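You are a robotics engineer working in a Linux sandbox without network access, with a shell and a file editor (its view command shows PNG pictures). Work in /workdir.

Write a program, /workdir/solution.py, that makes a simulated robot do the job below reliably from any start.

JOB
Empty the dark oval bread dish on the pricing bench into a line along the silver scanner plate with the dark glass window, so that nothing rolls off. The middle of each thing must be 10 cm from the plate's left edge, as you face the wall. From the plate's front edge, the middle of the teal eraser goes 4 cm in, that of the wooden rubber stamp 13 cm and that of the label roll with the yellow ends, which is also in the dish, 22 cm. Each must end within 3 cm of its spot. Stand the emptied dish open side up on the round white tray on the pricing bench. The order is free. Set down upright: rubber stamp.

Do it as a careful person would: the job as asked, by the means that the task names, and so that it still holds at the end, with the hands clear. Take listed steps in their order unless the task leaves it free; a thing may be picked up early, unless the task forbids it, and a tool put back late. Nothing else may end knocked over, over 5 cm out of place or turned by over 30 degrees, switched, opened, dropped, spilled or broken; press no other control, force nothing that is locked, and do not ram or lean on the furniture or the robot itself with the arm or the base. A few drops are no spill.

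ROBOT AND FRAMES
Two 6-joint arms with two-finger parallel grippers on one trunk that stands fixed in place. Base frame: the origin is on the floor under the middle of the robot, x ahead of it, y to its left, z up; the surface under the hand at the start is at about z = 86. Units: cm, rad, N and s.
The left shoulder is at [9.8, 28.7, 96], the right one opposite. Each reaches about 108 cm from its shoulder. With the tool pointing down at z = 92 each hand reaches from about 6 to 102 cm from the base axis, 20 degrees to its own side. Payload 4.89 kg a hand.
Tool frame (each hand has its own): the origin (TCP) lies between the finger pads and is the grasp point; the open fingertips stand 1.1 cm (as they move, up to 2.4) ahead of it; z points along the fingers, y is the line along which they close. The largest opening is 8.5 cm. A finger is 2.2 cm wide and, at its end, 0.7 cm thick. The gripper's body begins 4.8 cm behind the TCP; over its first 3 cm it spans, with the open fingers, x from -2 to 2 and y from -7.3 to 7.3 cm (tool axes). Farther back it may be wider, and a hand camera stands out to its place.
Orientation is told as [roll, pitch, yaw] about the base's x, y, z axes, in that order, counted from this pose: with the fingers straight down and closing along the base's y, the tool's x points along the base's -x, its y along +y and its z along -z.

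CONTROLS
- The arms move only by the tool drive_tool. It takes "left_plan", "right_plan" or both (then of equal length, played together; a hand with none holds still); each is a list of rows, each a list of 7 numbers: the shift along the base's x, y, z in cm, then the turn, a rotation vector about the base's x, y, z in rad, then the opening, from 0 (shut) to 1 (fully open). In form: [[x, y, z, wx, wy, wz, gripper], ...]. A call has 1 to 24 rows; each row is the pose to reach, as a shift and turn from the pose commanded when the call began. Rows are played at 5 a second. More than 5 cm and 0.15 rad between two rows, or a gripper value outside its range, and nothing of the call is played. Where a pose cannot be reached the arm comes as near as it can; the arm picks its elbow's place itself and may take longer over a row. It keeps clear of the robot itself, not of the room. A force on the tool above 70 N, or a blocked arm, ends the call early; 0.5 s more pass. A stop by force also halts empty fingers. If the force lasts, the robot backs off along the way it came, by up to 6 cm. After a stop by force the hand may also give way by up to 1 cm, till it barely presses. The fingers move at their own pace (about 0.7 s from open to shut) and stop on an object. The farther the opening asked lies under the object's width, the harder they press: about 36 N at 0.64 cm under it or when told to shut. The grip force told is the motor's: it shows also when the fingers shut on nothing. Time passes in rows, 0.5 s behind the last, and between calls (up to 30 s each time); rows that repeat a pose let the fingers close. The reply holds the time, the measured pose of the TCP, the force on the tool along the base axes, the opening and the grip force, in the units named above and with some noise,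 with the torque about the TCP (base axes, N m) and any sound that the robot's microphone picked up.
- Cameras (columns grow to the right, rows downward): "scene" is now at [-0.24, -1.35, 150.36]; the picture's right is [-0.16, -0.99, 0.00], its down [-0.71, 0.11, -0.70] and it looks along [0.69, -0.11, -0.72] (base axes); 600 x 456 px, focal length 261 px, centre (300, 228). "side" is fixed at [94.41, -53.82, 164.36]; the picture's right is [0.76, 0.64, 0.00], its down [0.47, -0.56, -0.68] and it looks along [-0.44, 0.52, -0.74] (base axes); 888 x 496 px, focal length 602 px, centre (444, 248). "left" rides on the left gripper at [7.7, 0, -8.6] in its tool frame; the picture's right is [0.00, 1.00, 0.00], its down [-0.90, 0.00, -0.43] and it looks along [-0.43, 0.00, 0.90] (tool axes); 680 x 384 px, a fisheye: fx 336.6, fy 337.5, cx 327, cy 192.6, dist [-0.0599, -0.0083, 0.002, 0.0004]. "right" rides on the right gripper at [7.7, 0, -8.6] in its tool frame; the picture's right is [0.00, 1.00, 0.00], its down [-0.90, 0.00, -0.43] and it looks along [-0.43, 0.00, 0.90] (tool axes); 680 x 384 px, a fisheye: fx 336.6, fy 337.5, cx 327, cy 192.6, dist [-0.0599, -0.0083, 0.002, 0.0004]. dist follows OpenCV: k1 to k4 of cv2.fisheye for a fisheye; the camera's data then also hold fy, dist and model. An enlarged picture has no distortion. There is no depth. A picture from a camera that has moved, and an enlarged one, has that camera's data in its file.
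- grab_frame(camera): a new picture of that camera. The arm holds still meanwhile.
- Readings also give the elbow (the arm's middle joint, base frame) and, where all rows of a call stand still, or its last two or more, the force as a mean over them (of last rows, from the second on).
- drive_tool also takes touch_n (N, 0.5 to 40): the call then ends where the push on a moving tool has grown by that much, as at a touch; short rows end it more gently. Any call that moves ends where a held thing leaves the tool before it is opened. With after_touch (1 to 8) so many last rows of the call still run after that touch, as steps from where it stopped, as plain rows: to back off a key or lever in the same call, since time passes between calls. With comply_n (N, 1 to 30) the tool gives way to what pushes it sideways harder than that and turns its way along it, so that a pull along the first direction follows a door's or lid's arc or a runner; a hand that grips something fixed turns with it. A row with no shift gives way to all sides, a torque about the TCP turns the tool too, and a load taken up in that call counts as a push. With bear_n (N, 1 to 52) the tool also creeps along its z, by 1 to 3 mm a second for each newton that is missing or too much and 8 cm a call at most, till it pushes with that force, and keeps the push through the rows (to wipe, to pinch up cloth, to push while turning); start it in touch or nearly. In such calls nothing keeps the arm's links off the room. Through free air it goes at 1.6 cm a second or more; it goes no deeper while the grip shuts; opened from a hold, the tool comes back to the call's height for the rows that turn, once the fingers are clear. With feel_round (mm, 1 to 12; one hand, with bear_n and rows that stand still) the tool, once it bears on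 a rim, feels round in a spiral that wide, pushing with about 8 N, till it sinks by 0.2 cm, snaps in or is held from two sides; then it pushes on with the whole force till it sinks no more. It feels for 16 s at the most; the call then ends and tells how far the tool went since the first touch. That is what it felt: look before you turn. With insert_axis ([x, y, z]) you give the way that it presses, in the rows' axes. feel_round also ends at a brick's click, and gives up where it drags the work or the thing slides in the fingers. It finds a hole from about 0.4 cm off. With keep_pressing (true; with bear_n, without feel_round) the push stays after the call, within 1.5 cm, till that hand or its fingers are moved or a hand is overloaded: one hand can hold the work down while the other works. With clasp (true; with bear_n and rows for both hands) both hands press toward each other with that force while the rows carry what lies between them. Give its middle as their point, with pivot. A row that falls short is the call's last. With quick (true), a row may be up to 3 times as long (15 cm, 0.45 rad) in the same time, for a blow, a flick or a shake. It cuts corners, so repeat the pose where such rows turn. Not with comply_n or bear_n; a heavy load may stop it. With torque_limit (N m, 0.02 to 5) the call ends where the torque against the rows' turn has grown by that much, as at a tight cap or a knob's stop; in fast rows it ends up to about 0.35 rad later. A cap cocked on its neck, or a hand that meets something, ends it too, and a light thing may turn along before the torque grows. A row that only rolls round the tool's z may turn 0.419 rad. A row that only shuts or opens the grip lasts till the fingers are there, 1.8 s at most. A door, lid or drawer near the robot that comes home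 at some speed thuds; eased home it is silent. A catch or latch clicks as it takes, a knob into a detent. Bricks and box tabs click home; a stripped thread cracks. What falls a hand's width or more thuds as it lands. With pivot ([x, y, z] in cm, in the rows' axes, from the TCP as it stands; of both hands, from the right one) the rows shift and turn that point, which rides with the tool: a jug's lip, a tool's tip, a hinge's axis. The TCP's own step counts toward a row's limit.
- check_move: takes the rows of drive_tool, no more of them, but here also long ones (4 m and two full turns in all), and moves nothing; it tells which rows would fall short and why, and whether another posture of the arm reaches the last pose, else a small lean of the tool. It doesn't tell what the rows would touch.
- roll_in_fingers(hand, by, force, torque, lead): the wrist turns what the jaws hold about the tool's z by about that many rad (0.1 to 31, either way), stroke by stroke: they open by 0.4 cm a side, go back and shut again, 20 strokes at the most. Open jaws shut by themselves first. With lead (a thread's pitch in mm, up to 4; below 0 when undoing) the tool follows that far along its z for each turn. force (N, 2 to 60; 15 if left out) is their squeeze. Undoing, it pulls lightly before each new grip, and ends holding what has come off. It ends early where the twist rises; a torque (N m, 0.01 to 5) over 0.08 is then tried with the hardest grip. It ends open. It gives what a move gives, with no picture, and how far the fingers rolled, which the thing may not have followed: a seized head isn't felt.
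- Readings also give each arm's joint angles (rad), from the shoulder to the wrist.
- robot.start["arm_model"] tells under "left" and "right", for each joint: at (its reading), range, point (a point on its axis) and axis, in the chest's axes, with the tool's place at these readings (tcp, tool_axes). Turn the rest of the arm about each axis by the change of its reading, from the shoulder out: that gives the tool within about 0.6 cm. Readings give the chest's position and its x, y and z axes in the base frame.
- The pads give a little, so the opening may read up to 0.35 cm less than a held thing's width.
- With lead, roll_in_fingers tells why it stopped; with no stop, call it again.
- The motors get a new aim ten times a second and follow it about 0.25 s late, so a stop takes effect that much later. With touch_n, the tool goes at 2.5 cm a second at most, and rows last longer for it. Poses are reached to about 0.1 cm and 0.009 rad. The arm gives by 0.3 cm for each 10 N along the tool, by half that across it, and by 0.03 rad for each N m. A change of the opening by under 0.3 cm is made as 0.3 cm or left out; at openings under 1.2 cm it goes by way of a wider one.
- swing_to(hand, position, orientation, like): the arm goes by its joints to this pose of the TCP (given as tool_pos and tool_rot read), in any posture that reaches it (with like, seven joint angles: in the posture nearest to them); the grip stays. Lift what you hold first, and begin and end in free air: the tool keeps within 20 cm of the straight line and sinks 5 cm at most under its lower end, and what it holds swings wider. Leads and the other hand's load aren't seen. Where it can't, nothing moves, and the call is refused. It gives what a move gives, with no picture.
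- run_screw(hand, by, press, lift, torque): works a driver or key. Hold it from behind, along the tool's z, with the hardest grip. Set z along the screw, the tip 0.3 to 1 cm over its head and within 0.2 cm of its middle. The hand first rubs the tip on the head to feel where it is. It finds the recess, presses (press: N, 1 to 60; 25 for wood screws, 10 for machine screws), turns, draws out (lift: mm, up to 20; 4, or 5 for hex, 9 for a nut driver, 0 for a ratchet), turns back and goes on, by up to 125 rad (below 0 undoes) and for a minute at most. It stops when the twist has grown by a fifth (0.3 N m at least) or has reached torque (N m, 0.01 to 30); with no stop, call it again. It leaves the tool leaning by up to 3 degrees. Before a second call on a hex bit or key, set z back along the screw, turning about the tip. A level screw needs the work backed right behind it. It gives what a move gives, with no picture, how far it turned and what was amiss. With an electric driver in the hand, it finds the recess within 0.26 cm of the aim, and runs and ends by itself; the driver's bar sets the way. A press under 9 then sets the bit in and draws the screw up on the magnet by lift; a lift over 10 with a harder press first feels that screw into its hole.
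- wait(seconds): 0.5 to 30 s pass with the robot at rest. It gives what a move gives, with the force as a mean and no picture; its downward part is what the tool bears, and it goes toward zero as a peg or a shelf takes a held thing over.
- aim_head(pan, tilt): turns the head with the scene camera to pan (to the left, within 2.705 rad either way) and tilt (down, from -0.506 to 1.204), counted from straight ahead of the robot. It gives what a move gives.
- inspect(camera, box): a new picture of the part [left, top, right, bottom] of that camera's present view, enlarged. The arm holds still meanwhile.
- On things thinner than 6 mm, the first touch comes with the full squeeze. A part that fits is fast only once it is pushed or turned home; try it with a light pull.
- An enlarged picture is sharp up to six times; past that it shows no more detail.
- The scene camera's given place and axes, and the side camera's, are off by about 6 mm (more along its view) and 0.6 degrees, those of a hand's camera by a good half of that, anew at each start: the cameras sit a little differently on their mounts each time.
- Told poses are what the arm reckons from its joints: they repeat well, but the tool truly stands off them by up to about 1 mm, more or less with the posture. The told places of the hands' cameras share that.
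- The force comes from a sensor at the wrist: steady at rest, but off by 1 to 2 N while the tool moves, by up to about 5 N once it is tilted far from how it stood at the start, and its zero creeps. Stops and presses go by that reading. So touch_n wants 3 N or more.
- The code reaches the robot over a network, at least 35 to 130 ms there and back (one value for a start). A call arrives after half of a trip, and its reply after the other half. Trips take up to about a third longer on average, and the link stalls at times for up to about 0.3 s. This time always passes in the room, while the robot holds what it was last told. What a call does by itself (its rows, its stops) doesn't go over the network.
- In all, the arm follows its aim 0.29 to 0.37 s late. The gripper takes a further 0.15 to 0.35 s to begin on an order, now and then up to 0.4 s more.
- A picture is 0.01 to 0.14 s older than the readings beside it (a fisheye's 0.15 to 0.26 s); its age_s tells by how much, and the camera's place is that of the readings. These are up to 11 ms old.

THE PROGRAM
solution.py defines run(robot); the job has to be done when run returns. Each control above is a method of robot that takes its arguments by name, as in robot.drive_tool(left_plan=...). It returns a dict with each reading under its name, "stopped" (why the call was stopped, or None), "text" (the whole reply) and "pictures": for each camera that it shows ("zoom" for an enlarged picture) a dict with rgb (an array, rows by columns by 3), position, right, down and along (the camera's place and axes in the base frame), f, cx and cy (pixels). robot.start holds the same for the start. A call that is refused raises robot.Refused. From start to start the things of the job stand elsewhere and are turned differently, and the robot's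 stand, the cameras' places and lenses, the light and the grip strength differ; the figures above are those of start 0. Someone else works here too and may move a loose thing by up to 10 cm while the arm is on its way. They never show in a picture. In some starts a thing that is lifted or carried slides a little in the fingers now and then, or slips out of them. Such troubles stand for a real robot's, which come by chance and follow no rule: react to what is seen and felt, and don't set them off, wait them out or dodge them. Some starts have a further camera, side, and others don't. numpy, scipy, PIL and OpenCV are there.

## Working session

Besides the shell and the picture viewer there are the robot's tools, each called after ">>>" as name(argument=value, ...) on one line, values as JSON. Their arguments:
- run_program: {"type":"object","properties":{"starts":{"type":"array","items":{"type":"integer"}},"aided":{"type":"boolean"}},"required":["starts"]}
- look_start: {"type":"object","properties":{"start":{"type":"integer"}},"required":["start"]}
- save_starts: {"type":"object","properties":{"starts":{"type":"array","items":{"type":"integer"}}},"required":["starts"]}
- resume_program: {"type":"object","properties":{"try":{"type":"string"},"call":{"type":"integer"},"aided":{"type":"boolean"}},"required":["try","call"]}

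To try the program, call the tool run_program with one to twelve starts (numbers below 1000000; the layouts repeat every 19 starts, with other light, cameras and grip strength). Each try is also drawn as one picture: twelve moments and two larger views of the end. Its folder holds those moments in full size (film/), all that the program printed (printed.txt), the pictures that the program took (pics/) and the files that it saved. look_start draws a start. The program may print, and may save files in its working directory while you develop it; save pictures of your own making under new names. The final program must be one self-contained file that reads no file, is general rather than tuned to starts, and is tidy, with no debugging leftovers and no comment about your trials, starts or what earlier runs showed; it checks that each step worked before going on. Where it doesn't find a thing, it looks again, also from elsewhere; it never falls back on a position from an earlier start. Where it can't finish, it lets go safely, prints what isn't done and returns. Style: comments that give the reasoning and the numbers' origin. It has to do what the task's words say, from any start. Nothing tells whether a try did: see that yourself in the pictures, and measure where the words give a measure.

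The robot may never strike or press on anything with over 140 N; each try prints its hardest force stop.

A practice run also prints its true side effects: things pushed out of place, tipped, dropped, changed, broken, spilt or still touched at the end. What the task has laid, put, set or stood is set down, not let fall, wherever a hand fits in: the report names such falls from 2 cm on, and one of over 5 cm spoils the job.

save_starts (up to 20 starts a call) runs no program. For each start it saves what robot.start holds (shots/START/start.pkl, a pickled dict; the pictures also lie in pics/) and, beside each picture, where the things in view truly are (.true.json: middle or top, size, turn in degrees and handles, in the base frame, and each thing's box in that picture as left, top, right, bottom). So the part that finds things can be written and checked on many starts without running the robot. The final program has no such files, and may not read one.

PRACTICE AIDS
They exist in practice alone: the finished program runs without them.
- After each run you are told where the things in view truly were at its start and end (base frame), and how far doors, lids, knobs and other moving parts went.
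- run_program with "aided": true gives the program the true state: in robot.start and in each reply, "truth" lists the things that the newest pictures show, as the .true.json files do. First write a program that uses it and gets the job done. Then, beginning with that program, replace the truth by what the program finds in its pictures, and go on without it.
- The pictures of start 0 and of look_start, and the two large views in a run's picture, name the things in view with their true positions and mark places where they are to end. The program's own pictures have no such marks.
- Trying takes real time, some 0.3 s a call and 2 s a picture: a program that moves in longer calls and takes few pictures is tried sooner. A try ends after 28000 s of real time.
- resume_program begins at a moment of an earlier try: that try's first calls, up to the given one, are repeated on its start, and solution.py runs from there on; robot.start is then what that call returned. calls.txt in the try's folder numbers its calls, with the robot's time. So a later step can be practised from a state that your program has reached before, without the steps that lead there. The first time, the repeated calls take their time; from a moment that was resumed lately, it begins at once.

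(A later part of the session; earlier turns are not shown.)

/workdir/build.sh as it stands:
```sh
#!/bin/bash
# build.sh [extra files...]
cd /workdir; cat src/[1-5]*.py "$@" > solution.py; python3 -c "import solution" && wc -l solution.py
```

View /workdir/runs/022_start21/film.png

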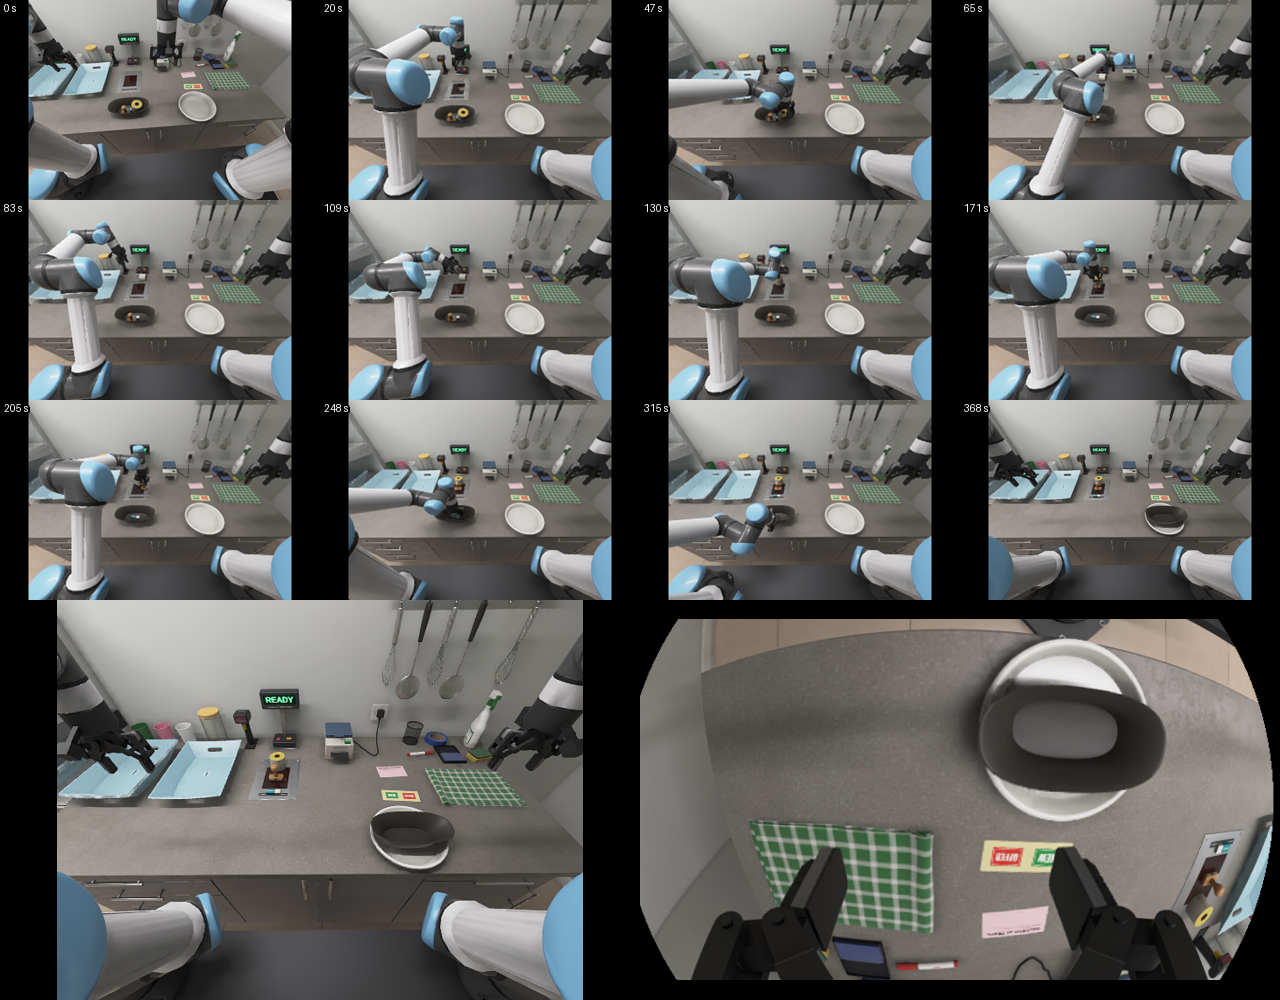

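```bash
cd /workdir && ./build.sh && cat src/1_base.py src/2_things.py
```

```text
1520 solution.py
"""Empty the bread dish into a line on the scanner plate and stand the dish on the tray.

The head camera tells roughly where plate, dish and tray are. A hand camera then looks
from several sides, and a shape model of each thing is fitted to those pictures. Grasp
and set-down are chosen together, by clearance and reach. Every step is checked by sight
or feel; whatever was moved, missed or dropped is searched for and taken again.

Units: cm, rad, N. Poses are 4 x 4 matrices in the base frame. The shapes of the things
and of the gripper are their own measures; where the things stand is always found by sight.
"""
from collections import namedtuple
from copy import copy
from functools import partial
from itertools import product

import cv2
import numpy as np
from numpy.linalg import inv, norm
from scipy.linalg import block_diag
from scipy.ndimage import map_coordinates
from scipy.spatial.transform import Rotation

# From the task: the bench's height, the line's place on the plate, the gripper.
BENCH = 86.0
FROM_LEFT_EDGE = 10.0
FROM_FRONT_EDGE = {"eraser": 4.0, "rubber stamp": 13.0, "label roll": 22.0}
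FULL_OPENING = 8.5
FINGERS_DOWN = np.diag([-1.0, 1.0, -1.0])
CAMERA_ON_TOOL = np.array([7.7, 0.0, -8.6])

X, Y, UP = np.eye(3)


class Stuck(Exception):
    """A step cannot be done, and trying it again would not help."""


class Slipped(Exception):
    """The held thing has left the fingers."""


# ---------------------------------------------------------------- geometry

def unit(vectors):
    return vectors / np.maximum(norm(vectors, axis=-1, keepdims=True), 1e-9)


def turn(vector):
    return Rotation.from_rotvec(vector).as_matrix()


def turn_vector(axes):
    return Rotation.from_matrix(axes).as_rotvec()


def tilt_vector(direction):
    """The smallest turn that takes the vertical to this direction."""
    return unit(np.cross(UP, direction)) * np.arccos(np.clip(direction[2], -1, 1))


def frame(axes, origin):
    axes, origin = np.asarray(axes, float), np.asarray(origin, float)
    pose = np.zeros(np.broadcast_shapes(axes.shape[:-2], origin.shape[:-1]) + (4, 4))
    pose[..., :3, :3], pose[..., :3, 3], pose[..., 3, 3] = axes, origin, 1
    return pose


def shifted(pose, by):
    return frame(pose[..., :3, :3], pose[..., :3, 3] + by)


def nudged(pose, step):
    """The pose shifted by step[:3] and turned about its own origin by step[3:6]."""
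    return frame(turn(step[3:6]) @ pose[:3, :3], pose[:3, 3] + step[:3])


def apply(pose, points):
    return points @ np.swapaxes(pose[..., :3, :3], -1, -2) + pose[..., None, :3, 3]


def apart(first, second):
    """Level distance between two poses."""
    return norm(first[:2, 3] - second[:2, 3])


def is_near(first, second, cm, rad):
    return norm((first - second)[:3, 3]) < cm and norm(turn_vector(first[:3, :3] @ second[:3, :3].T)) < rad


def around(count, span=2 * np.pi):
    return np.arange(count) * span / count


def ring(radius, z, count=24):
    angles = around(count)
    return np.column_stack([radius * np.cos(angles), radius * np.sin(angles), np.full(count, z)])


def corners(xs, ys, zs):
    return np.array(list(product(xs, ys, zs)), float)


def along_edges(polygon, spacing):
    polygon = np.asarray(polygon, float)
    return np.vstack([np.linspace(a, b, int(np.ceil(norm(b - a) / spacing)), endpoint=False)
                      for a, b in zip(polygon, np.roll(polygon, -1, axis=0))])


def outward(loop):
    """Level normals of a loop of points that runs anticlockwise."""
    return unit(np.cross(np.roll(loop, -1, axis=0) - np.roll(loop, 1, axis=0), UP))


def box_gap(points, half):
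    """Signed distance from a box; with (radius, height) points, from a cylinder."""
    beyond = np.abs(points) - half
    return norm(np.maximum(beyond, 0), axis=-1) + np.minimum(beyond.max(axis=-1), 0)


def radial(points):
    return np.stack([norm(points[..., :2], axis=-1), points[..., 2]], axis=-1)


# ---------------------------------------------------------------- the gripper's shape

def fingertip(opening):
    """How far the tips stand ahead of the TCP: they swing on links 5.7 cm long,
    which gives the task's 1.1 cm when open and 2.4 cm when shut."""
    return np.sqrt(5.7 ** 2 - (opening / 2 - 0.52) ** 2) - 3.25


def gripper_parts(opening):
    """Surface points of the gripper's convex parts, in the tool frame."""
    face, tip = opening / 2, fingertip(opening)
    pad = [(face, tip), (face + 0.7, tip), (face + 0.7, tip - 3.75), (face, tip - 3.75)]
    back = [(face + 0.7, tip - 0.6), (face + 1.35, tip - 0.8), (face + 1.35, tip - 3.75)]
    links = [(face + 0.2, tip - 3.9), (face + 1.35, tip - 3.75), (face + 3.1, tip - 4.6),
             (6.8, -6.2 - 0.6 * face), (3.7, -9.0), (0.7, -7.5)]
    body = [(1.8, -4.8), (4.2, -8.0), (3.8, -10.0), (-3.8, -10.0), (-4.2, -8.0), (-1.8, -4.8)]

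    def prism(polygon, half_width, spacing, side=1):
        return np.array([(x, side * y, z) for y, z in along_edges(polygon, spacing)
                         for x in (-half_width, 0, half_width)])

    return [prism(body, 1.5, 1.5)] + [
        prism(polygon, half_width, spacing, side) for side in (-1, 1)
        for polygon, half_width, spacing in ((pad, 1.1, 1.0), (back, 0.75, 1.0), (links, 1.7, 1.3))]


def gripper_points(opening):
    """The whole hand: fingers and body, then the camera, the box opposite it and the housing."""
    return np.vstack(gripper_parts(opening) + [
        corners((6.3, 8.2, 10.0), (-1.4, 0, 1.4), (-11.6, -8.2)),
        corners((-5.7, -3.5), (-2.5, 0, 2.5), (-12.0, -8.0)),
        ring(3.9, -10.0, 10), ring(3.9, -14.0, 10)])


# hold: the tool's pose in the thing's frame; width: the thing's between the pads; opening:
# the fingers' on the way in and out; up: the thing's own direction that is up once it is set down.
Grasp = namedtuple("Grasp", "hold width opening up cost")

# Leans of the tool about its closing line. The large ones serve to stand up a fallen
# thing: its quarter turn is shared between the taking and the setting down.
LEANS = (0.0, 0.2, -0.2, 0.35, -0.35, 0.5, -0.5, 0.65, -0.65, 0.8, -0.8, 0.95, -0.95)
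# Where there is no room for that, it is taken from its side and first laid down in the open.
# That costs as much as a very poor direct grasp.
SIDE_LEANS = (1.25, -1.25, 1.57, -1.57, 1.9, -1.9)
DETOUR = 5.0


def pinch(point, closing, along, width, inset):
    """The tool's pose at which the shut pads meet the point `inset` behind their tips."""
    axes = np.column_stack([np.cross(closing, along), closing, along])
    return frame(axes, point - along * (fingertip(width) - inset))


def round_pinches(top, leans=LEANS):
    """Closing lines and tool directions all round an axis, coming from its `top` end."""
    for closing, lean in product(ring(1.0, 0.0), leans):
        yield closing, -top * np.cos(lean) - np.cross(closing, top) * np.sin(lean), abs(lean)


# ---------------------------------------------------------------- the things

class Thing:
    """A shape in its own frame, and its pose as last seen (None: not known).

    skin: points on its surface. own_gap: signed distance of points in its frame.
    tops: those of its own directions that may point up when it stands as it should.
    """
    pose = None
    tops = (UP,)

    def top(self):
        return apply(self.pose, self.skin)[:, 2].max()

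    def tilt(self):
        return np.arccos(min(1.0, np.max(np.dot(self.tops, self.pose[2, :3]))))

    def gap(self, points):
        """Signed distance of base-frame points; anything over 4 cm counts as 4."""
        local = apply(inv(self.pose), points)
        near = np.all((local > self.skin.min(0) - 4) & (local < self.skin.max(0) + 4), axis=-1)
        gaps = np.full(near.shape, 4.0)
        gaps[near] = np.minimum(self.own_gap(local[near]), 4.0)
        return gaps


class Outlined(Thing):
    """A large thing, known by a level outline between light and dark.

    outline, lighter: its points, and the way to the lighter side. wall: normals of the
    outer wall under them; where that wall faces a camera, the outline has no contrast.
    bold: which of the points have contrast in any light. yaws: the turns that a search must try.
    """
    bold = np.full(160, True)


class Plate(Outlined):
    """28 x 20 cm, 0.2 thick, with a dark 15 x 11 cm window in its middle; x runs to the wall."""
    name = "scanner plate"
    half = np.array([14.0, 10.0])
    floor = 0.2
    yaws = around(60, np.pi) - np.pi / 2

    def __init__(self):
        edge, window = (along_edges([(x, -y, self.floor), (x, y, self.floor),
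                                     (-x, y, self.floor), (-x, -y, self.floor)], spacing)
                        for (x, y), spacing in ((self.half, 0.8), ((7.5, 5.5), 0.4)))
        self.outline = np.vstack([edge, window])
        self.lighter = np.vstack([-outward(edge), outward(window)])
        self.wall = np.tile(-UP, (len(self.outline), 1))
        # From some sides the steel is just as grey as the bench.
        self.bold = np.arange(len(self.outline)) >= len(edge)

    def carries(self, local):
        return np.all(np.abs(local[:2]) < self.half)

    def spot(self, item):
        """Facing the wall, the front edge is at -x and the left edge at +y."""
        return self.pose @ frame(np.eye(3), [FROM_FRONT_EDGE[item.name] - self.half[0],
                                             self.half[1] - FROM_LEFT_EDGE, self.floor])


class Tray(Outlined):
    """25.4 cm across and 3.2 high; its flat floor is 21 cm across."""
    name = "round tray"
    floor = 0.3
    yaws = (0.0,)

    def __init__(self):
        self.outline = ring(12.7, 3.0, 160)
        self.lighter = -outward(self.outline)
        self.wall = unit(3.0 * outward(self.outline) - 1.9 * UP)
        self.skin = np.vstack([ring(12.7, 3.2), ring(10.8, 0.0)])

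    def carries(self, local):
        return norm(local[:2]) < 11.5

    def own_gap(self, points):
        return box_gap(radial(points) - (11.7, 1.6), (1.0, 1.6))


class Dish(Outlined):
    """26.4 x 13.1 cm at the rim and 6.7 high. Every level cut is the same superellipse,
    scaled: `scales` gives the outer wall at `heights`. The wall is 0.3 cm thick."""
    name = "bread dish"
    half = np.array([13.2, 6.55])
    power = 2.7
    heights = (0.0, 2.0, 4.0, 5.4, 6.6)
    scales = (0.636, 0.715, 0.792, 0.872, 1.0)
    floor = 0.4
    yaws = around(45, np.pi)

    def __init__(self):
        rim = ring(1.0, 0.0, 160) * (*self.half, 0)
        rim /= self.scale_at(rim)[:, None]
        self.outline = rim + self.heights[-1] * UP
        self.lighter = outward(rim)
        flare = (1 - self.scales[0]) * np.sum(rim * self.lighter, axis=1, keepdims=True)
        self.wall = unit(self.heights[-1] * self.lighter - flare * UP)
        self.skin = np.vstack([rim[::4] * scale + height * UP
                               for height, scale in zip(self.heights, self.scales)])

    def scale_at(self, points):
        return np.sum(np.abs(points[..., :2] / self.half) ** self.power, axis=-1) ** (1 / self.power)

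    def carries(self, local):
        return self.scale_at(local) < np.interp(local[2], self.heights, self.scales)

    def own_gap(self, points):
        """Hands come from above, so the room under the flared wall counts as solid."""
        scale = np.maximum(self.scale_at(points), 1e-3)
        height = np.clip(points[:, 2], 0, self.heights[-1])
        share = np.abs(points[:, :2] / self.half) / scale[:, None]
        per_cm = np.maximum(norm(share ** (self.power - 1) / self.half, axis=1), 1 / self.half[0])
        wall, lower = (np.interp(h, self.heights, self.scales) for h in (height, height - 0.5))
        level = (scale - wall) / per_cm + 0.15
        over = points[:, 2] - height
        to_rim = np.hypot((scale - 1) / per_cm + 0.15, points[:, 2] - self.heights[-1])
        slope = (wall - lower) / per_cm / 0.5
        to_wall = (slope * over - level) / np.hypot(1, slope)
        past_rim = (over > 0) & (level * slope + over > 0)
        return np.maximum(np.where(past_rim, to_rim, to_wall) - 0.15, (scale - 1) / per_cm)

    def grasps(self):
        """By the wall, halfway along a long side, where the weight has the least lever.
        Over its top 3 cm that wall leans out by 0.46 rad."""
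        for side, facing in product((-1, 1), (-1, 1)):
            along = -np.array([0, side * np.sin(0.46), np.cos(0.46)])
            hold = pinch(np.array([0, side * 5.05, 3.6]), facing * np.cross(X, along), along, 0.4, 0.0)
            yield Grasp(hold, 0.4, 3.2, UP, 0.0)


class Item(Thing):
    """A small thing, known by its colour; its frame lies in its middle.

    hues: the colour's range in degrees, after white balance. patches(eye, sure): the convex
    parts that a camera at `eye` may see in that colour, or surely does. blob: their middle.
    postures: the orientations from which a fit sets out. sides: what points up once it has fallen over.
    """
    blob = np.zeros(3)

    def has_fallen(self):
        return self.tilt() > 0.7


class Roll(Item):
    """7 cm across and 6 high, yellow at both ends. It is stood on an end, so it cannot roll."""
    name = "label roll"
    hues = (39, 66)
    blob = 3.0 * UP
    tops = (UP, -UP)
    sides = (X, -X, Y, -Y)

    def __init__(self):
        self.skin = np.vstack([ring(3.5, z, 16) for z in (-3.0, -1.0, 1.0, 3.0)])
        self.ends = {side: ring(3.5, 3.0 * side, 40) for side in (-1, 1)}
        self.postures = [turn(yaw * UP) @ turn(tilt * Y)
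                         for tilt, count in ((0, 1), (0.7, 6), (np.pi / 2, 12)) for yaw in around(count)]

    def patches(self, eye, sure):
        return [end for side, end in self.ends.items() if side * eye[2] > 3.2]

    def own_gap(self, points):
        return box_gap(radial(points), (3.5, 3.0))

    def grasps(self):
        """Across it, as deep as the dish allows. There is little room, so the fingers
        pass it by only 0.45 cm: twice what sight and arm together are off."""
        for top in self.tops:
            if self.pose[2, :3] @ top > -0.5:
                for (closing, along, lean), depth in product(round_pinches(top), (0.6, 0.9, 1.3, 2.0, 2.8)):
                    hold = pinch((3.0 - depth) * top, closing, along, 7.0, 1.1)
                    yield Grasp(hold, 7.0, 7.9, top, 0.5 * lean + 0.8 * max(0, 2.0 - depth))
        if self.has_fallen():
            for closing, along, lean in round_pinches(UP, SIDE_LEANS):
                yield Grasp(pinch(0 * UP, closing, along, 7.0, 0.7), 7.0, 7.9, unit(along * (-1, -1, 0)),
                            DETOUR + abs(np.cos(lean)))
            # Lengthwise in the dish, only its ends are free.
            for side, closing, lean in product(ring(1.0, 0.0), self.tops, (0.0, 0.5, -0.5)):
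                yield Grasp(pinch(side, closing, -side, 6.0, 1.1), 6.0, 7.4, turn(lean * UP) @ side, DETOUR + 0.5)


class Stamp(Item):
    """A 6.2 x 3.2 cm wooden block on a thin rubber die, with a turned handle; 7.8 cm high."""
    name = "rubber stamp"
    hues = (17, 38)
    # On an end of the block, it tips by 20 degrees more, till the knob is down.
    sides = (Y, -Y, turn(0.35 * Y) @ X, turn(-0.35 * Y) @ -X)

    def __init__(self):
        def turned(*profile):
            return np.vstack([ring(radius, z, 16) for radius, z in profile])

        self.parts = [corners((-3.05, 3.05), (-1.55, 1.55), (-3.6, -2.35)),
                      turned((0.9, -2.6), (0.75, 0.2)),
                      turned((0.75, -0.2), (1.35, 1.4), (1.52, 1.9), (1.56, 2.3),
                             (1.46, 2.8), (1.15, 3.3), (0.65, 3.68), (0.05, 3.9))]
        self.skin = np.vstack([corners(np.linspace(-3.1, 3.1, 5), (-1.6, 0, 1.6), (-3.9, -2.35)),
                               self.parts[2][::2]])
        self.postures = [turn(yaw * UP) for yaw in around(4, np.pi)] + [
            turn(yaw * UP) @ turn(tilt * Y) @ turn(spin * UP) for tilt, count in ((0.7, 6), (np.pi / 2, 8))
            for yaw, spin in product(around(count), (0, np.pi / 2))]

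    def patches(self, eye, sure):
        """One side of the block bears a white label, so only the block's top is sure."""
        block, *handle = self.parts
        return [block[1::2] if sure else block, *handle]

    def own_gap(self, points):
        return np.minimum.reduce([box_gap(points + 3.1 * UP, (3.1, 1.6, 0.8)),
                                  box_gap(radial(points), (0.95, 2.4)),
                                  norm(points - 2.25 * UP, axis=-1) - 1.6])

    def grasps(self):
        """By the knob, best in the middle of the pads, which leaves room for sliding either way.
        Fallen, it may also be taken by the neck, or by the block's flat sides where those stand up."""
        for (closing, along, lean), inset in product(round_pinches(UP), (1.6, 1.1, 0.7)):
            hold = pinch(2.25 * UP, closing, along, 3.1, inset)
            for opening, cost in ((5.0, 0.0), (4.0, 0.4)):
                yield Grasp(hold, 3.1, opening, UP, cost + 0.5 * lean + 1.6 - inset)
        if self.has_fallen():
            for (closing, along, _), spare in product(round_pinches(UP, SIDE_LEANS), (0.9, 0.45)):
                side = min(self.sides, key=along.dot)
                # The pads are 2.2 cm wide: on the neck they keep 0.6 cm from the block.
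                balanced = (-3.0, 3.0) if abs(closing[1]) > 0.99 else (-0.65, 1.9)
                for height, width in (balanced, (2.25, 3.1)):
                    yield Grasp(pinch(height * UP, closing, along, width, 1.0), width, width + 2 * spare,
                                side, DETOUR + 2 + along @ side - spare + 0.2 * height + abs(side[0]))


class Eraser(Item):
    """6.2 x 2.2 x 1.2 cm, in a teal sleeve with print on top, which leaves 2.3 cm white at the -x end."""
    name = "eraser"
    hues = (170, 200)
    half = np.array([3.1, 1.1, 0.6])
    blob = 1.11 * X
    sides = (Y, -Y, -UP)

    def __init__(self):
        self.sleeve = corners((-0.75, 2.97), (-1.1, 1.1), (-0.6, 0.6))
        self.skin = corners(np.linspace(-3.1, 3.1, 5), (-1.1, 1.1), (-0.6, 0.6))
        self.postures = [turn(yaw * UP) @ turn(tilt) for yaw in around(6, np.pi)
                         for tilt in (0 * X, np.pi / 2 * X, 0.8 * Y, -0.8 * Y)]

    def patches(self, eye, sure):
        """A side in the shade has too little colour, so only the face turned most to the camera is sure."""
        facing = ((eye - self.sleeve) * np.sign(self.sleeve))[:, 1:]
        seen = np.any(facing >= (max(facing.max(), 0) if sure else 0), axis=1)
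        return [self.sleeve[seen]] if seen.any() else []

    def own_gap(self, points):
        return box_gap(points, self.half)

    def grasps(self):
        """From whichever long face is up: across it, or by its ends where a wall is beside it. The tips go
        to 0.2 cm from its underside, for the longest hold. Fallen, it is righted by its ends, in quarter turns."""
        upper = 1 + np.argmax(np.abs(self.pose[2, 1:3]))
        top = np.eye(3)[upper] * np.sign(self.pose[2, upper])
        for (axis, cost), sign, lean, spare, raised in product(
                ((3 - upper, 0.0), (0, 0.8)), (-1, 1), LEANS, (0.9, 0.4), (0.2, 0.5)):
            closing, width = sign * np.eye(3)[axis], 2 * self.half[axis]
            tips = top * (raised + 1.1 * abs(np.sin(lean)) - self.half[upper])
            yield Grasp(pinch(tips, closing, turn(lean * closing) @ -top, width, 0.0), width, width + 2 * spare, top,
                        cost + 2 * abs(lean) + 0.5 - spare + 2 * raised + DETOUR * (1 - top[2]))
        if top[2] < 1:
            for face, sign in product(self.tops if upper == 1 else (Y, -Y), (-1, 1)):
                yield Grasp(pinch(0.4 * (top + face) * UP, sign * X, -unit(top + face), 6.2, 0.0), 6.2, 8.0, face, 1.0)
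```

```bash
cd /workdir && cat src/3_sight.py
```

```text
# ---------------------------------------------------------------- pictures

class View:
    """An undistorted picture with its camera. `mount` corrects the camera's told pose."""

    def __init__(self, picture, mount):
        self.told = frame(np.column_stack([picture[k] for k in ("right", "down", "along")]), picture["position"])
        self.pose = self.told @ mount
        self.f, self.centre = picture["f"], np.array([picture["cx"], picture["cy"]])
        rgb = cv2.GaussianBlur(np.asarray(picture["rgb"], np.float32), (0, 0), 0.8)
        self.grey = rgb.mean(axis=2)
        # Bench, plate, dish and tray are all grey, so the median tint is the colour cast.
        lit = (self.grey > 40) & (rgb.max(axis=2) < 240)
        if lit.any():
            rgb /= np.median(rgb[lit] / self.grey[lit, None], axis=0)
        self.hsv = cv2.cvtColor(rgb, cv2.COLOR_RGB2HSV)
        self.clear = np.pad(np.ones(np.array(self.grey.shape) - 6, np.uint8), 3)
        self.rim = np.zeros_like(self.clear)

    @property
    def eye(self):
        return self.pose[:3, 3]

    def local(self, points):
        return (points - self.eye) @ self.pose[:3, :3]

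    def project(self, points):
        local = self.local(points)
        return local[..., :2] / np.maximum(local[..., 2:], 0.3) * self.f + self.centre

    def pixels_per_cm(self, points):
        return self.f / np.maximum(self.local(points)[..., 2], 0.3)

    def ray(self, pixel):
        return unit(self.pose[:3, :3] @ np.append((pixel - self.centre) / self.f, 1.0))

    def on_level(self, pixel, z):
        ray = self.ray(pixel)
        return self.eye + ray * (z - self.eye[2]) / min(ray[2], -1e-3)

    def draw(self, parts):
        """The pixels that these convex parts cover."""
        mask = np.zeros(self.grey.shape, np.uint8)
        for points in parts:
            cv2.fillConvexPoly(mask, cv2.convexHull(np.rint(self.project(points)).astype(np.int32)), 1)
        return mask

    def without(self, parts, border):
        """This view, but for what these parts hide and so many pixels round it."""
        view = copy(self)
        view.clear = self.clear & ~cv2.dilate(self.draw(parts), np.ones((2 * border + 1,) * 2, np.uint8))
        return view

    def remounted(self, mount):
        view = copy(self)
        view.pose = self.told @ mount
        return view

    def mark_rim(self, dish):
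        """Where a colour ends along the dish's rim, that is no border of the thing itself."""
        rim = apply(dish.pose, dish.outline)
        for pixel, size in zip(self.project(rim), self.pixels_per_cm(rim)):
            cv2.circle(self.rim, np.rint(pixel).astype(int).tolist(), int(min(0.45 * size, 30)), 1, cv2.FILLED)

    def shows(self, points):
        return sample(self.clear, self.project(points), order=0) > 0

    def mask(self, item, near):
        """Pixels of the item's colour, for an item about as far off as the point `near`."""
        # The things' saturation is about 0.45, that of the greys under 0.2. Cutting at half the
        # nearby colour's strength keeps blur and reflected light from swelling a patch.
        hue, saturation, value = cv2.split(self.hsv)
        strength = saturation * value * ((hue > item.hues[0]) & (hue < item.hues[1]) & (saturation > 0.23))
        brush = cv2.getStructuringElement(cv2.MORPH_ELLIPSE, (2 * int(0.2 * self.pixels_per_cm(near) + 0.5) + 1,) * 2)
        mask = ((strength > 11) & (strength > 0.45 * cv2.dilate(strength, brush))).astype(np.uint8)
        if isinstance(item, Stamp):
            # The roll's card core has the colour of wood.
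            mask &= 1 - cv2.dilate(self.mask(Roll, near), brush)
        # The brush is 0.4 cm wide: it closes over print and wipes out the roll's thin stripes.
        mask = cv2.morphologyEx(cv2.medianBlur(mask, 3), cv2.MORPH_CLOSE, brush)
        cv2.drawContours(mask, contours(mask), -1, 1, cv2.FILLED)
        return cv2.morphologyEx(mask, cv2.MORPH_OPEN, brush)

    def blobs(self, mask):
        """Where patches of a thing's size (1.5 to 60 square cm) would lie on the bench."""
        _, _, stats, middles = cv2.connectedComponentsWithStats(mask & self.clear)
        places = [self.on_level(middle, BENCH + 3.5) for middle in middles[1:]]
        return [place for place, area in zip(places, stats[1:, cv2.CC_STAT_AREA])
                if 1.5 < area / self.pixels_per_cm(place) ** 2 < 60]


def sample(image, pixels, order=1):
    return map_coordinates(image, [pixels[..., 1], pixels[..., 0]], order=order, mode="nearest")


def contours(mask):
    return cv2.findContours(mask, cv2.RETR_EXTERNAL, cv2.CHAIN_APPROX_NONE)[0]


# ---------------------------------------------------------------- fitting shapes

# A fit's play: each column is a step (three shifts, three turns) by which it may well stray.
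LEVEL = np.diag([5.0, 5.0, 0.0, 0.0, 0.0, 0.5])
FREE = np.diag([5.0, 5.0, 5.0, 1.0, 1.0, 1.0])
# The task's figure for the hand cameras' mounts: a good 3 mm and 0.3 degrees.
MOUNT_PLAY = np.diag([0.35, 0.35, 0.5, 0.006, 0.006, 0.006])


def play_in_fingers(tool, pose):
    """Between the pads a thing can slide along their faces and swing about the closing line, but little else."""
    shifts, turns = tool[:3, :3] * (0.15, 0.05, 0.3), tool[:3, :3] * (0.02, 0.08, 0.02)
    return np.block([[shifts, np.cross(turns.T, (pose - tool)[:3, 3]).T], [0 * shifts, turns]])


def edge_terms(view, pose, points, normals, pixels):
    """How far (cm) seen edge pixels lie off the model's points, along the picture normals,
    and how that changes with a step of the thing (6 columns) and of the camera (6 more)."""
    local = view.local(points)
    across = np.column_stack([normals, -np.sum(normals * local[:, :2], axis=1) / local[:, 2]])
    misses = np.sum((pixels - view.project(points)) * normals, axis=1) / view.pixels_per_cm(points)
    in_base = across @ view.pose[:3, :3].T
    return misses, np.hstack([in_base, np.cross(points - pose[:3, 3], in_base), -across, -np.cross(local, across)])


def ranked(fits):
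    return sorted(fits, key=lambda fit: -fit[0])


def best_step(misses, slopes, weights, strayed, play):
    """One Gauss-Newton step; `strayed` counts up how much of the play is used. Neighbouring edge
    pixels err together, so each counts as a poor measurement (0.15 cm) against the first guess."""
    slopes = slopes @ play
    weighted = slopes * weights[:, None] / 0.15 ** 2
    amounts = np.linalg.solve(weighted.T @ slopes + np.eye(len(strayed)), weighted.T @ misses - strayed)
    strayed += amounts
    return play @ amounts


def outline_in_view(view, thing, pose):
    """The outline's points that can show contrast in this view, their lighter sides, and which are bold."""
    points = apply(pose, thing.outline)
    seen = view.shows(points) & (np.sum((view.eye - points) * (thing.wall @ pose[:3, :3].T), axis=1) < 0)
    return points[seen], thing.lighter[seen] @ pose[:3, :3].T, thing.bold[seen]


def outline_edges(view, points, lighter, within):
    """For each point, the steepest rise to the lighter side within so many cm."""
    pixels = view.project(points)
    tangents = unit(view.project(points + 0.01 * np.cross(UP, lighter)) - pixels)
    normals = tangents[:, ::-1] * (-1, 1)
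    steps = np.linspace(-1, 1, 41)
    offsets = np.maximum(within * view.pixels_per_cm(points), 2.5)[:, None] * steps
    probes = pixels[:, None] + offsets[..., None] * normals[:, None]
    light, dark = (sample(view.grey, probes + side * normals[:, None]) for side in (1.5, -1.5))
    best = np.arange(len(points)), np.argmax((light - dark) * (1 - 0.3 * steps ** 2), axis=1)
    # The bench's speckle and the cameras' grain stay under a step of 8 per cent.
    return normals, probes[best], light[best] > 1.08 * dark[best] + 1


def fit_outline(views, thing, pose, play=LEVEL, calibrate=False, reach=1.2):
    """Fit a large thing's pose to edges within `reach` cm, and if asked the camera's mount too.

    Returns the share of the bold outline that lies on edges in the worst view, the pose, and the mount.
    """
    mount = inv(views[0].told) @ views[0].pose
    play = block_diag(play, MOUNT_PLAY * calibrate)
    strayed = np.zeros(12)
    for within in (reach, *np.geomspace(reach, 0.3, 7), 0.3):
        terms, shares = [], []
        for view in views:
            points, lighter, bold = outline_in_view(view, thing, pose)
            if bold.sum() > 0.15 * thing.bold.sum():
                normals, pixels, strong = outline_edges(view, points, lighter, within)
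                misses, slopes = edge_terms(view, pose, points, normals, pixels)
                fine = np.maximum(0.15, 1.0 / view.pixels_per_cm(points))
                terms.append((misses, slopes, strong / (1 + (misses / np.maximum(within / 3, fine / 2)) ** 2)))
                shares.append(np.mean((strong & (np.abs(misses) < fine))[bold]))
        if not terms:
            return 0.0, pose, mount
        step = best_step(*map(np.concatenate, zip(*terms)), strayed, play)
        pose = nudged(pose, step)
        mount = mount @ frame(turn(step[9:]), step[6:9])
        views = [view.remounted(mount) for view in views]
    return min(shares), pose, mount


def broad_contrast(view, thing, pose):
    """The share of the bold outline whose sides still differ 1 and 2 cm away from it.
    A patterned cloth has edges everywhere, but fails this."""
    points, lighter, bold = outline_in_view(view, thing, pose)
    light, dark = (sample(view.grey, view.project(points[bold] + np.multiply.outer(away, lighter[bold])))
                   for away in ((1, 2), (-1, -2)))
    return np.sum(light > 1.15 * dark) / max(light.size, 1)


def search_outline(view, thing, middle, radius):
    """Slide the outline over the picture, redrawn as seen from above, and fit the best
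    few matches. Returns the best pose and its share of edges."""
    cell, half = 0.35, 52  # cm a pixel; the largest outline, the plate's, fits into 52 of them
    steps = np.arange(-int(radius / cell) - half, int(radius / cell) + half + 1) * cell
    grid = np.stack(np.meshgrid(middle[0] + steps, middle[1] + steps, BENCH + thing.outline[0, 2]), axis=-1)[:, :, 0]
    shown = view.shows(grid).astype(np.float32)
    level = np.log(cv2.GaussianBlur(sample(view.grey, view.project(grid)), (0, 0), 1.0) + 5)
    rise_y, rise_x = np.gradient(level)
    # Strong edges all count alike, so that neither light nor glare decides.
    damping = shown / (np.hypot(rise_x, rise_y) + 0.03)
    scores = []
    for yaw in thing.yaws:
        axes = turn(yaw * UP)
        seen = thing.wall @ axes.T @ (view.eye - middle) < 0
        columns, rows = np.rint((thing.outline[seen] @ axes.T)[:, :2] / cell).astype(int).T + half
        kernels = np.zeros((2 * half + 1, 2 * half + 1, 3), np.float32)
        np.add.at(kernels, (rows, columns), (thing.lighter[seen] @ axes.T + UP) / len(rows))
        along_x, along_y, share = (cv2.filter2D(image, -1, kernel)[half:-half, half:-half] for image, kernel
                                   in zip((rise_x * damping, rise_y * damping, shown), cv2.split(kernels)))
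        scores.append((along_x + along_y) / np.maximum(share, 0.5))
    best, which = np.max(scores, axis=0), np.argmax(scores, axis=0)
    # The head's camera is off most along its view, so from afar the height is left some play.
    afar = view.eye[2] > BENCH + 50
    play = LEVEL + np.diag([0, 0, float(afar), 0, 0, 0])
    fits = []
    for _ in range(3):
        row, column = np.unravel_index(np.argmax(best), best.shape)
        guess = frame(turn(thing.yaws[which[row, column]] * UP), [*grid[row + half, column + half, :2], BENCH])
        share, pose, _ = fit_outline([view], thing, guess, play)
        contrast = broad_contrast(view, thing, pose)
        pose[2, 3] = BENCH
        fits.append((share + contrast + 2 * best[row, column], pose, share * (contrast > 0.5 or not afar)))
        best[max(row - 8, 0):row + 9, max(column - 8, 0):column + 9] = -1
    return ranked(fits)[0][1:]


def border_pixels(view, mask, middle, radius):
    """At most 120 border pixels of the colour within `radius` cm of a point, away from fingers and rim."""
    pixels = np.vstack([np.zeros((0, 2))] + [contour[:, 0] for contour in contours(mask)])
    near = norm(pixels - view.project(middle), axis=1) < radius * view.pixels_per_cm(middle)
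    pixels = pixels[near & (sample(view.clear & ~view.rim, pixels, order=0) > 0)]
    return pixels[::1 + len(pixels) // 120]


def patches_in_base(view, item, pose, sure):
    return [apply(pose, patch) for patch in item.patches((view.eye - pose[:3, 3]) @ pose[:3, :3], sure)]


def silhouette_terms(view, item, pose, pixels, sure):
    """Pair each border pixel with the nearest side of the model's silhouette (outside is positive)."""
    gaps = np.full(len(pixels), np.inf)
    points, normals = np.zeros((len(pixels), 3)), np.zeros((len(pixels), 2))
    for patch in patches_in_base(view, item, pose, sure):
        drawn = view.project(patch)
        order = cv2.convexHull(drawn.astype(np.float32), returnPoints=False)[:, 0]
        after = np.roll(order, -1)
        sides = drawn[after] - drawn[order]
        out = unit(sides[:, ::-1] * (1, -1))
        beyond = pixels @ out.T - np.sum(drawn[order] * out, axis=1)
        side, gap = beyond.argmax(axis=1), beyond.max(axis=1)
        share = np.sum((pixels - drawn[order[side]]) * sides[side], axis=1) / (np.sum(sides[side] ** 2, axis=1) + 1e-9)
        nearest = patch[order[side]] + np.clip(share, 0, 1)[:, None] * (patch[after[side]] - patch[order[side]])
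        closer = gap < gaps
        gaps[closer], points[closer], normals[closer] = gap[closer], nearest[closer], out[side[closer]]
    if np.isinf(gaps).any():
        # Colour where the model shows none: a clear miss that no small step mends.
        return np.ones(len(pixels)), np.zeros((len(pixels), 12))
    # A border pixel's middle lies half a pixel inside the true border.
    return edge_terms(view, pose, points, normals, pixels + 0.5 * normals)


def border_terms(view, item, pose, pixels):
    """A border may lie anywhere between what is surely coloured and what may be."""
    (outer, outer_slopes), (inner, inner_slopes) = (silhouette_terms(view, item, pose, pixels, sure)
                                                    for sure in (False, True))
    return (np.maximum(outer, 0) + np.minimum(inner, 0),
            outer_slopes * (outer > 0)[:, None] + inner_slopes * (inner < 0)[:, None])


def fit_item(sightings, item, pose, play, scales):
    """Fit a small thing's pose to (view, border pixels) pairs; returns a score up to 1 and the pose.

    Colour outside the model always tells against it. A border inside may be where
    something else hides the thing, so it is given up sooner.
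    """
    strayed = np.zeros(6)
    for scale in scales:
        misses, slopes = map(np.concatenate, zip(*[border_terms(view, item, pose, pixels)
                                                   for view, pixels in sightings]))
        weights = 1 / (1 + (misses / np.where(misses > 0, 1.5 * scale, scale)) ** 2) ** 2
        step = best_step(misses, slopes[:, :6], weights, strayed, play)
        pose = nudged(pose, step)
    return np.mean(np.exp(-(misses / 0.15) ** 2)) - np.mean(misses > 0.3), pose


# The misses (cm) that still pull on a fit, from round to round.
ROUGH = (3.0, 2.0, 1.5, 1.0, 0.7, 0.5, 0.4)
FINE = (0.7, 0.5, 0.4, 0.3, 0.3, 0.2, 0.2, 0.2, 0.15, 0.15, 0.15, 0.15)


def coloured_share(view, mask, item, pose):
    drawn = view.draw(patches_in_base(view, item, pose, sure=True)) & view.clear
    return np.sum(drawn & mask) / (np.sum(drawn) + 100)


def sightings_near(views, masks, place):
    """The colour's borders in each view that shows this place, and the point where their rays meet."""
    for reach in (7.5, 6.0):
        sightings = [(view, border_pixels(view, mask, place, reach)) for view, mask in zip(views, masks)]
        sightings = [(view, pixels) for view, pixels in sightings if len(pixels) >= 25 and view.shows(place[None])]
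        across = [np.eye(3) - np.outer(*[view.ray(pixels.mean(axis=0))] * 2) for view, pixels in sightings]
        # The faint pull to the first guess keeps the point defined where rays are few or parallel.
        place = np.linalg.solve(sum(across) + 0.01 * np.eye(3),
                                sum(a @ view.eye for a, (view, _) in zip(across, sightings)) + 0.01 * place)
    return sightings, place


def standing_fits(sightings, item, pose, level):
    """Fits of the item standing on that level, on each of its faces that is turned somewhat down.
    Sight is least sure of height and tilt, and things mostly stand, so these fits get a head start."""
    for top in item.tops + item.sides:
        if pose[2, :3] @ top > 0.3:
            standing = nudged(pose, np.append(np.zeros(3), -tilt_vector(pose[:3, :3] @ top)))
            standing[2, 3] = level - np.min(item.skin @ top)
            score, standing = fit_item(sightings, item, standing, LEVEL, FINE)
            yield score + 0.2, standing


def search_item(views, item, middle, radius, level_at):
    """The item's pose, whichever way it lies, within `radius` of a point; None if nothing fits."""
    masks = [view.mask(item, middle) for view in views]
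    tried, best = [], (0.45, None)
    for blob in (blob for view, mask in zip(views, masks) for blob in view.blobs(mask)):
        sightings, place = sightings_near(views, masks, blob)
        if len(sightings) < 2 or norm((place - middle)[:2]) > radius or any(norm(place - old) < 1.5 for old in tried):
            continue
        tried.append(place)
        rough = [fit_item(sightings, item, frame(axes, place - axes @ item.blob), FREE, ROUGH)
                 for axes in item.postures]
        fits = [fit_item(sightings, item, pose, FREE, FINE) for _, pose in ranked(rough)[:5]]
        for _, pose in ranked(fits)[:3]:
            fits += standing_fits(sightings, item, pose, level_at(pose))
        for score, pose in fits:
            foot = apply(pose, item.skin)[:, 2].min() - BENCH
            shown = max(coloured_share(view, mask, item, pose) for view, mask in zip(views, masks))
            if score > best[0] and shown > 0.55 and -0.7 < foot < 5.0:
                best = score, pose
    pose = best[1]
    return right_way_round(views, item, pose) if pose is not None and isinstance(item, Eraser) else pose


def right_way_round(views, eraser, pose):
    """The sleeve has the same shape end for end and upside down, so the eraser's marks must tell.
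    Where glare or shade hides them, the last known way decides."""
    last = frame(np.eye(3), 0 * X) if eraser.pose is None else eraser.pose

    def patch(image, view, face, xs, ys):
        return sample(image, view.project(apply(face, corners(xs, ys, (0,))))).reshape(len(xs), len(ys))

    def bare_end(pose):
        """It is lighter than the sleeve and has an edge on three sides."""
        total = 0.3 * is_near(pose, last, 1.0, np.inf)
        for view in views:
            toward = unit(view.eye - pose[:3, 3]) @ pose[:3, :3]
            axis = 1 + np.argmax(np.abs(toward[1:]))
            normal, wide = np.eye(3)[axis] * np.sign(toward[axis]), eraser.half[3 - axis]
            face = pose @ frame(np.column_stack([X, np.cross(normal, X), normal]), normal * eraser.half)
            shades = partial(patch, np.log(view.grey + 5), view, face)
            bare, inner, over = (-2.7, -2.2, -1.7, -1.2), (-0.6 * wide, 0.6 * wide), np.linspace(-0.3, 0.4, 6)
            crossings = shades(bare, wide + over), shades(bare, -wide - over), shades(-3.1 - over, inner).T
            total += np.mean(shades(bare, inner) > np.median(shades((-0.4, 0.5, 1.5, 2.6), inner)) + 0.1)
            total += min(1.0, *(np.median(np.ptp(crossing, axis=1)) / 0.25 for crossing in crossings))
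        return total

    def white_print(pose):
        """It takes a fifth or more of the saturation from the top's middle line; the underside is plain."""
        total = 0.3 * pose[:3, 2] @ last[:3, 2]
        for view in views:
            facing = unit(view.eye - pose[:3, 3]) @ pose[:3, 2]
            face = shifted(pose, np.sign(facing) * eraser.half[2] * pose[:3, 2])
            left, middle, right = patch(view.hsv[..., 1], view, face, np.linspace(0, 2.2, 23), (-0.65, 0, 0.65)).T
            teal = np.minimum(left, right)
            if np.mean(teal > 0.23) > 0.5 and view.shows(apply(pose, eraser.sleeve)).all():
                total += facing * np.clip(np.mean(1 - middle[teal > 0.23] / teal[teal > 0.23]) / 0.07 - 1, -1, 2)
        return total

    pose = max(pose, pose @ frame(turn(np.pi * UP), 2 * eraser.blob), key=bare_end)
    return max(pose, pose @ frame(turn(np.pi * X), 0 * X), key=white_print)


def track_item(view, item, pose, play):
    """The item's pose near an expected one, from one picture; None if it is not there."""
    mask = view.mask(item, pose[:3, 3])
    pixels = border_pixels(view, mask, pose[:3, 3], 6.5)
    if len(pixels) < 25:
        return None
    score, pose = ranked(fit_item([(view, pixels)], item, pose, play, scales) for scales in (FINE, ROUGH + FINE))[0]
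    return pose if score > 0.35 and coloured_share(view, mask, item, pose) > 0.4 else None
```

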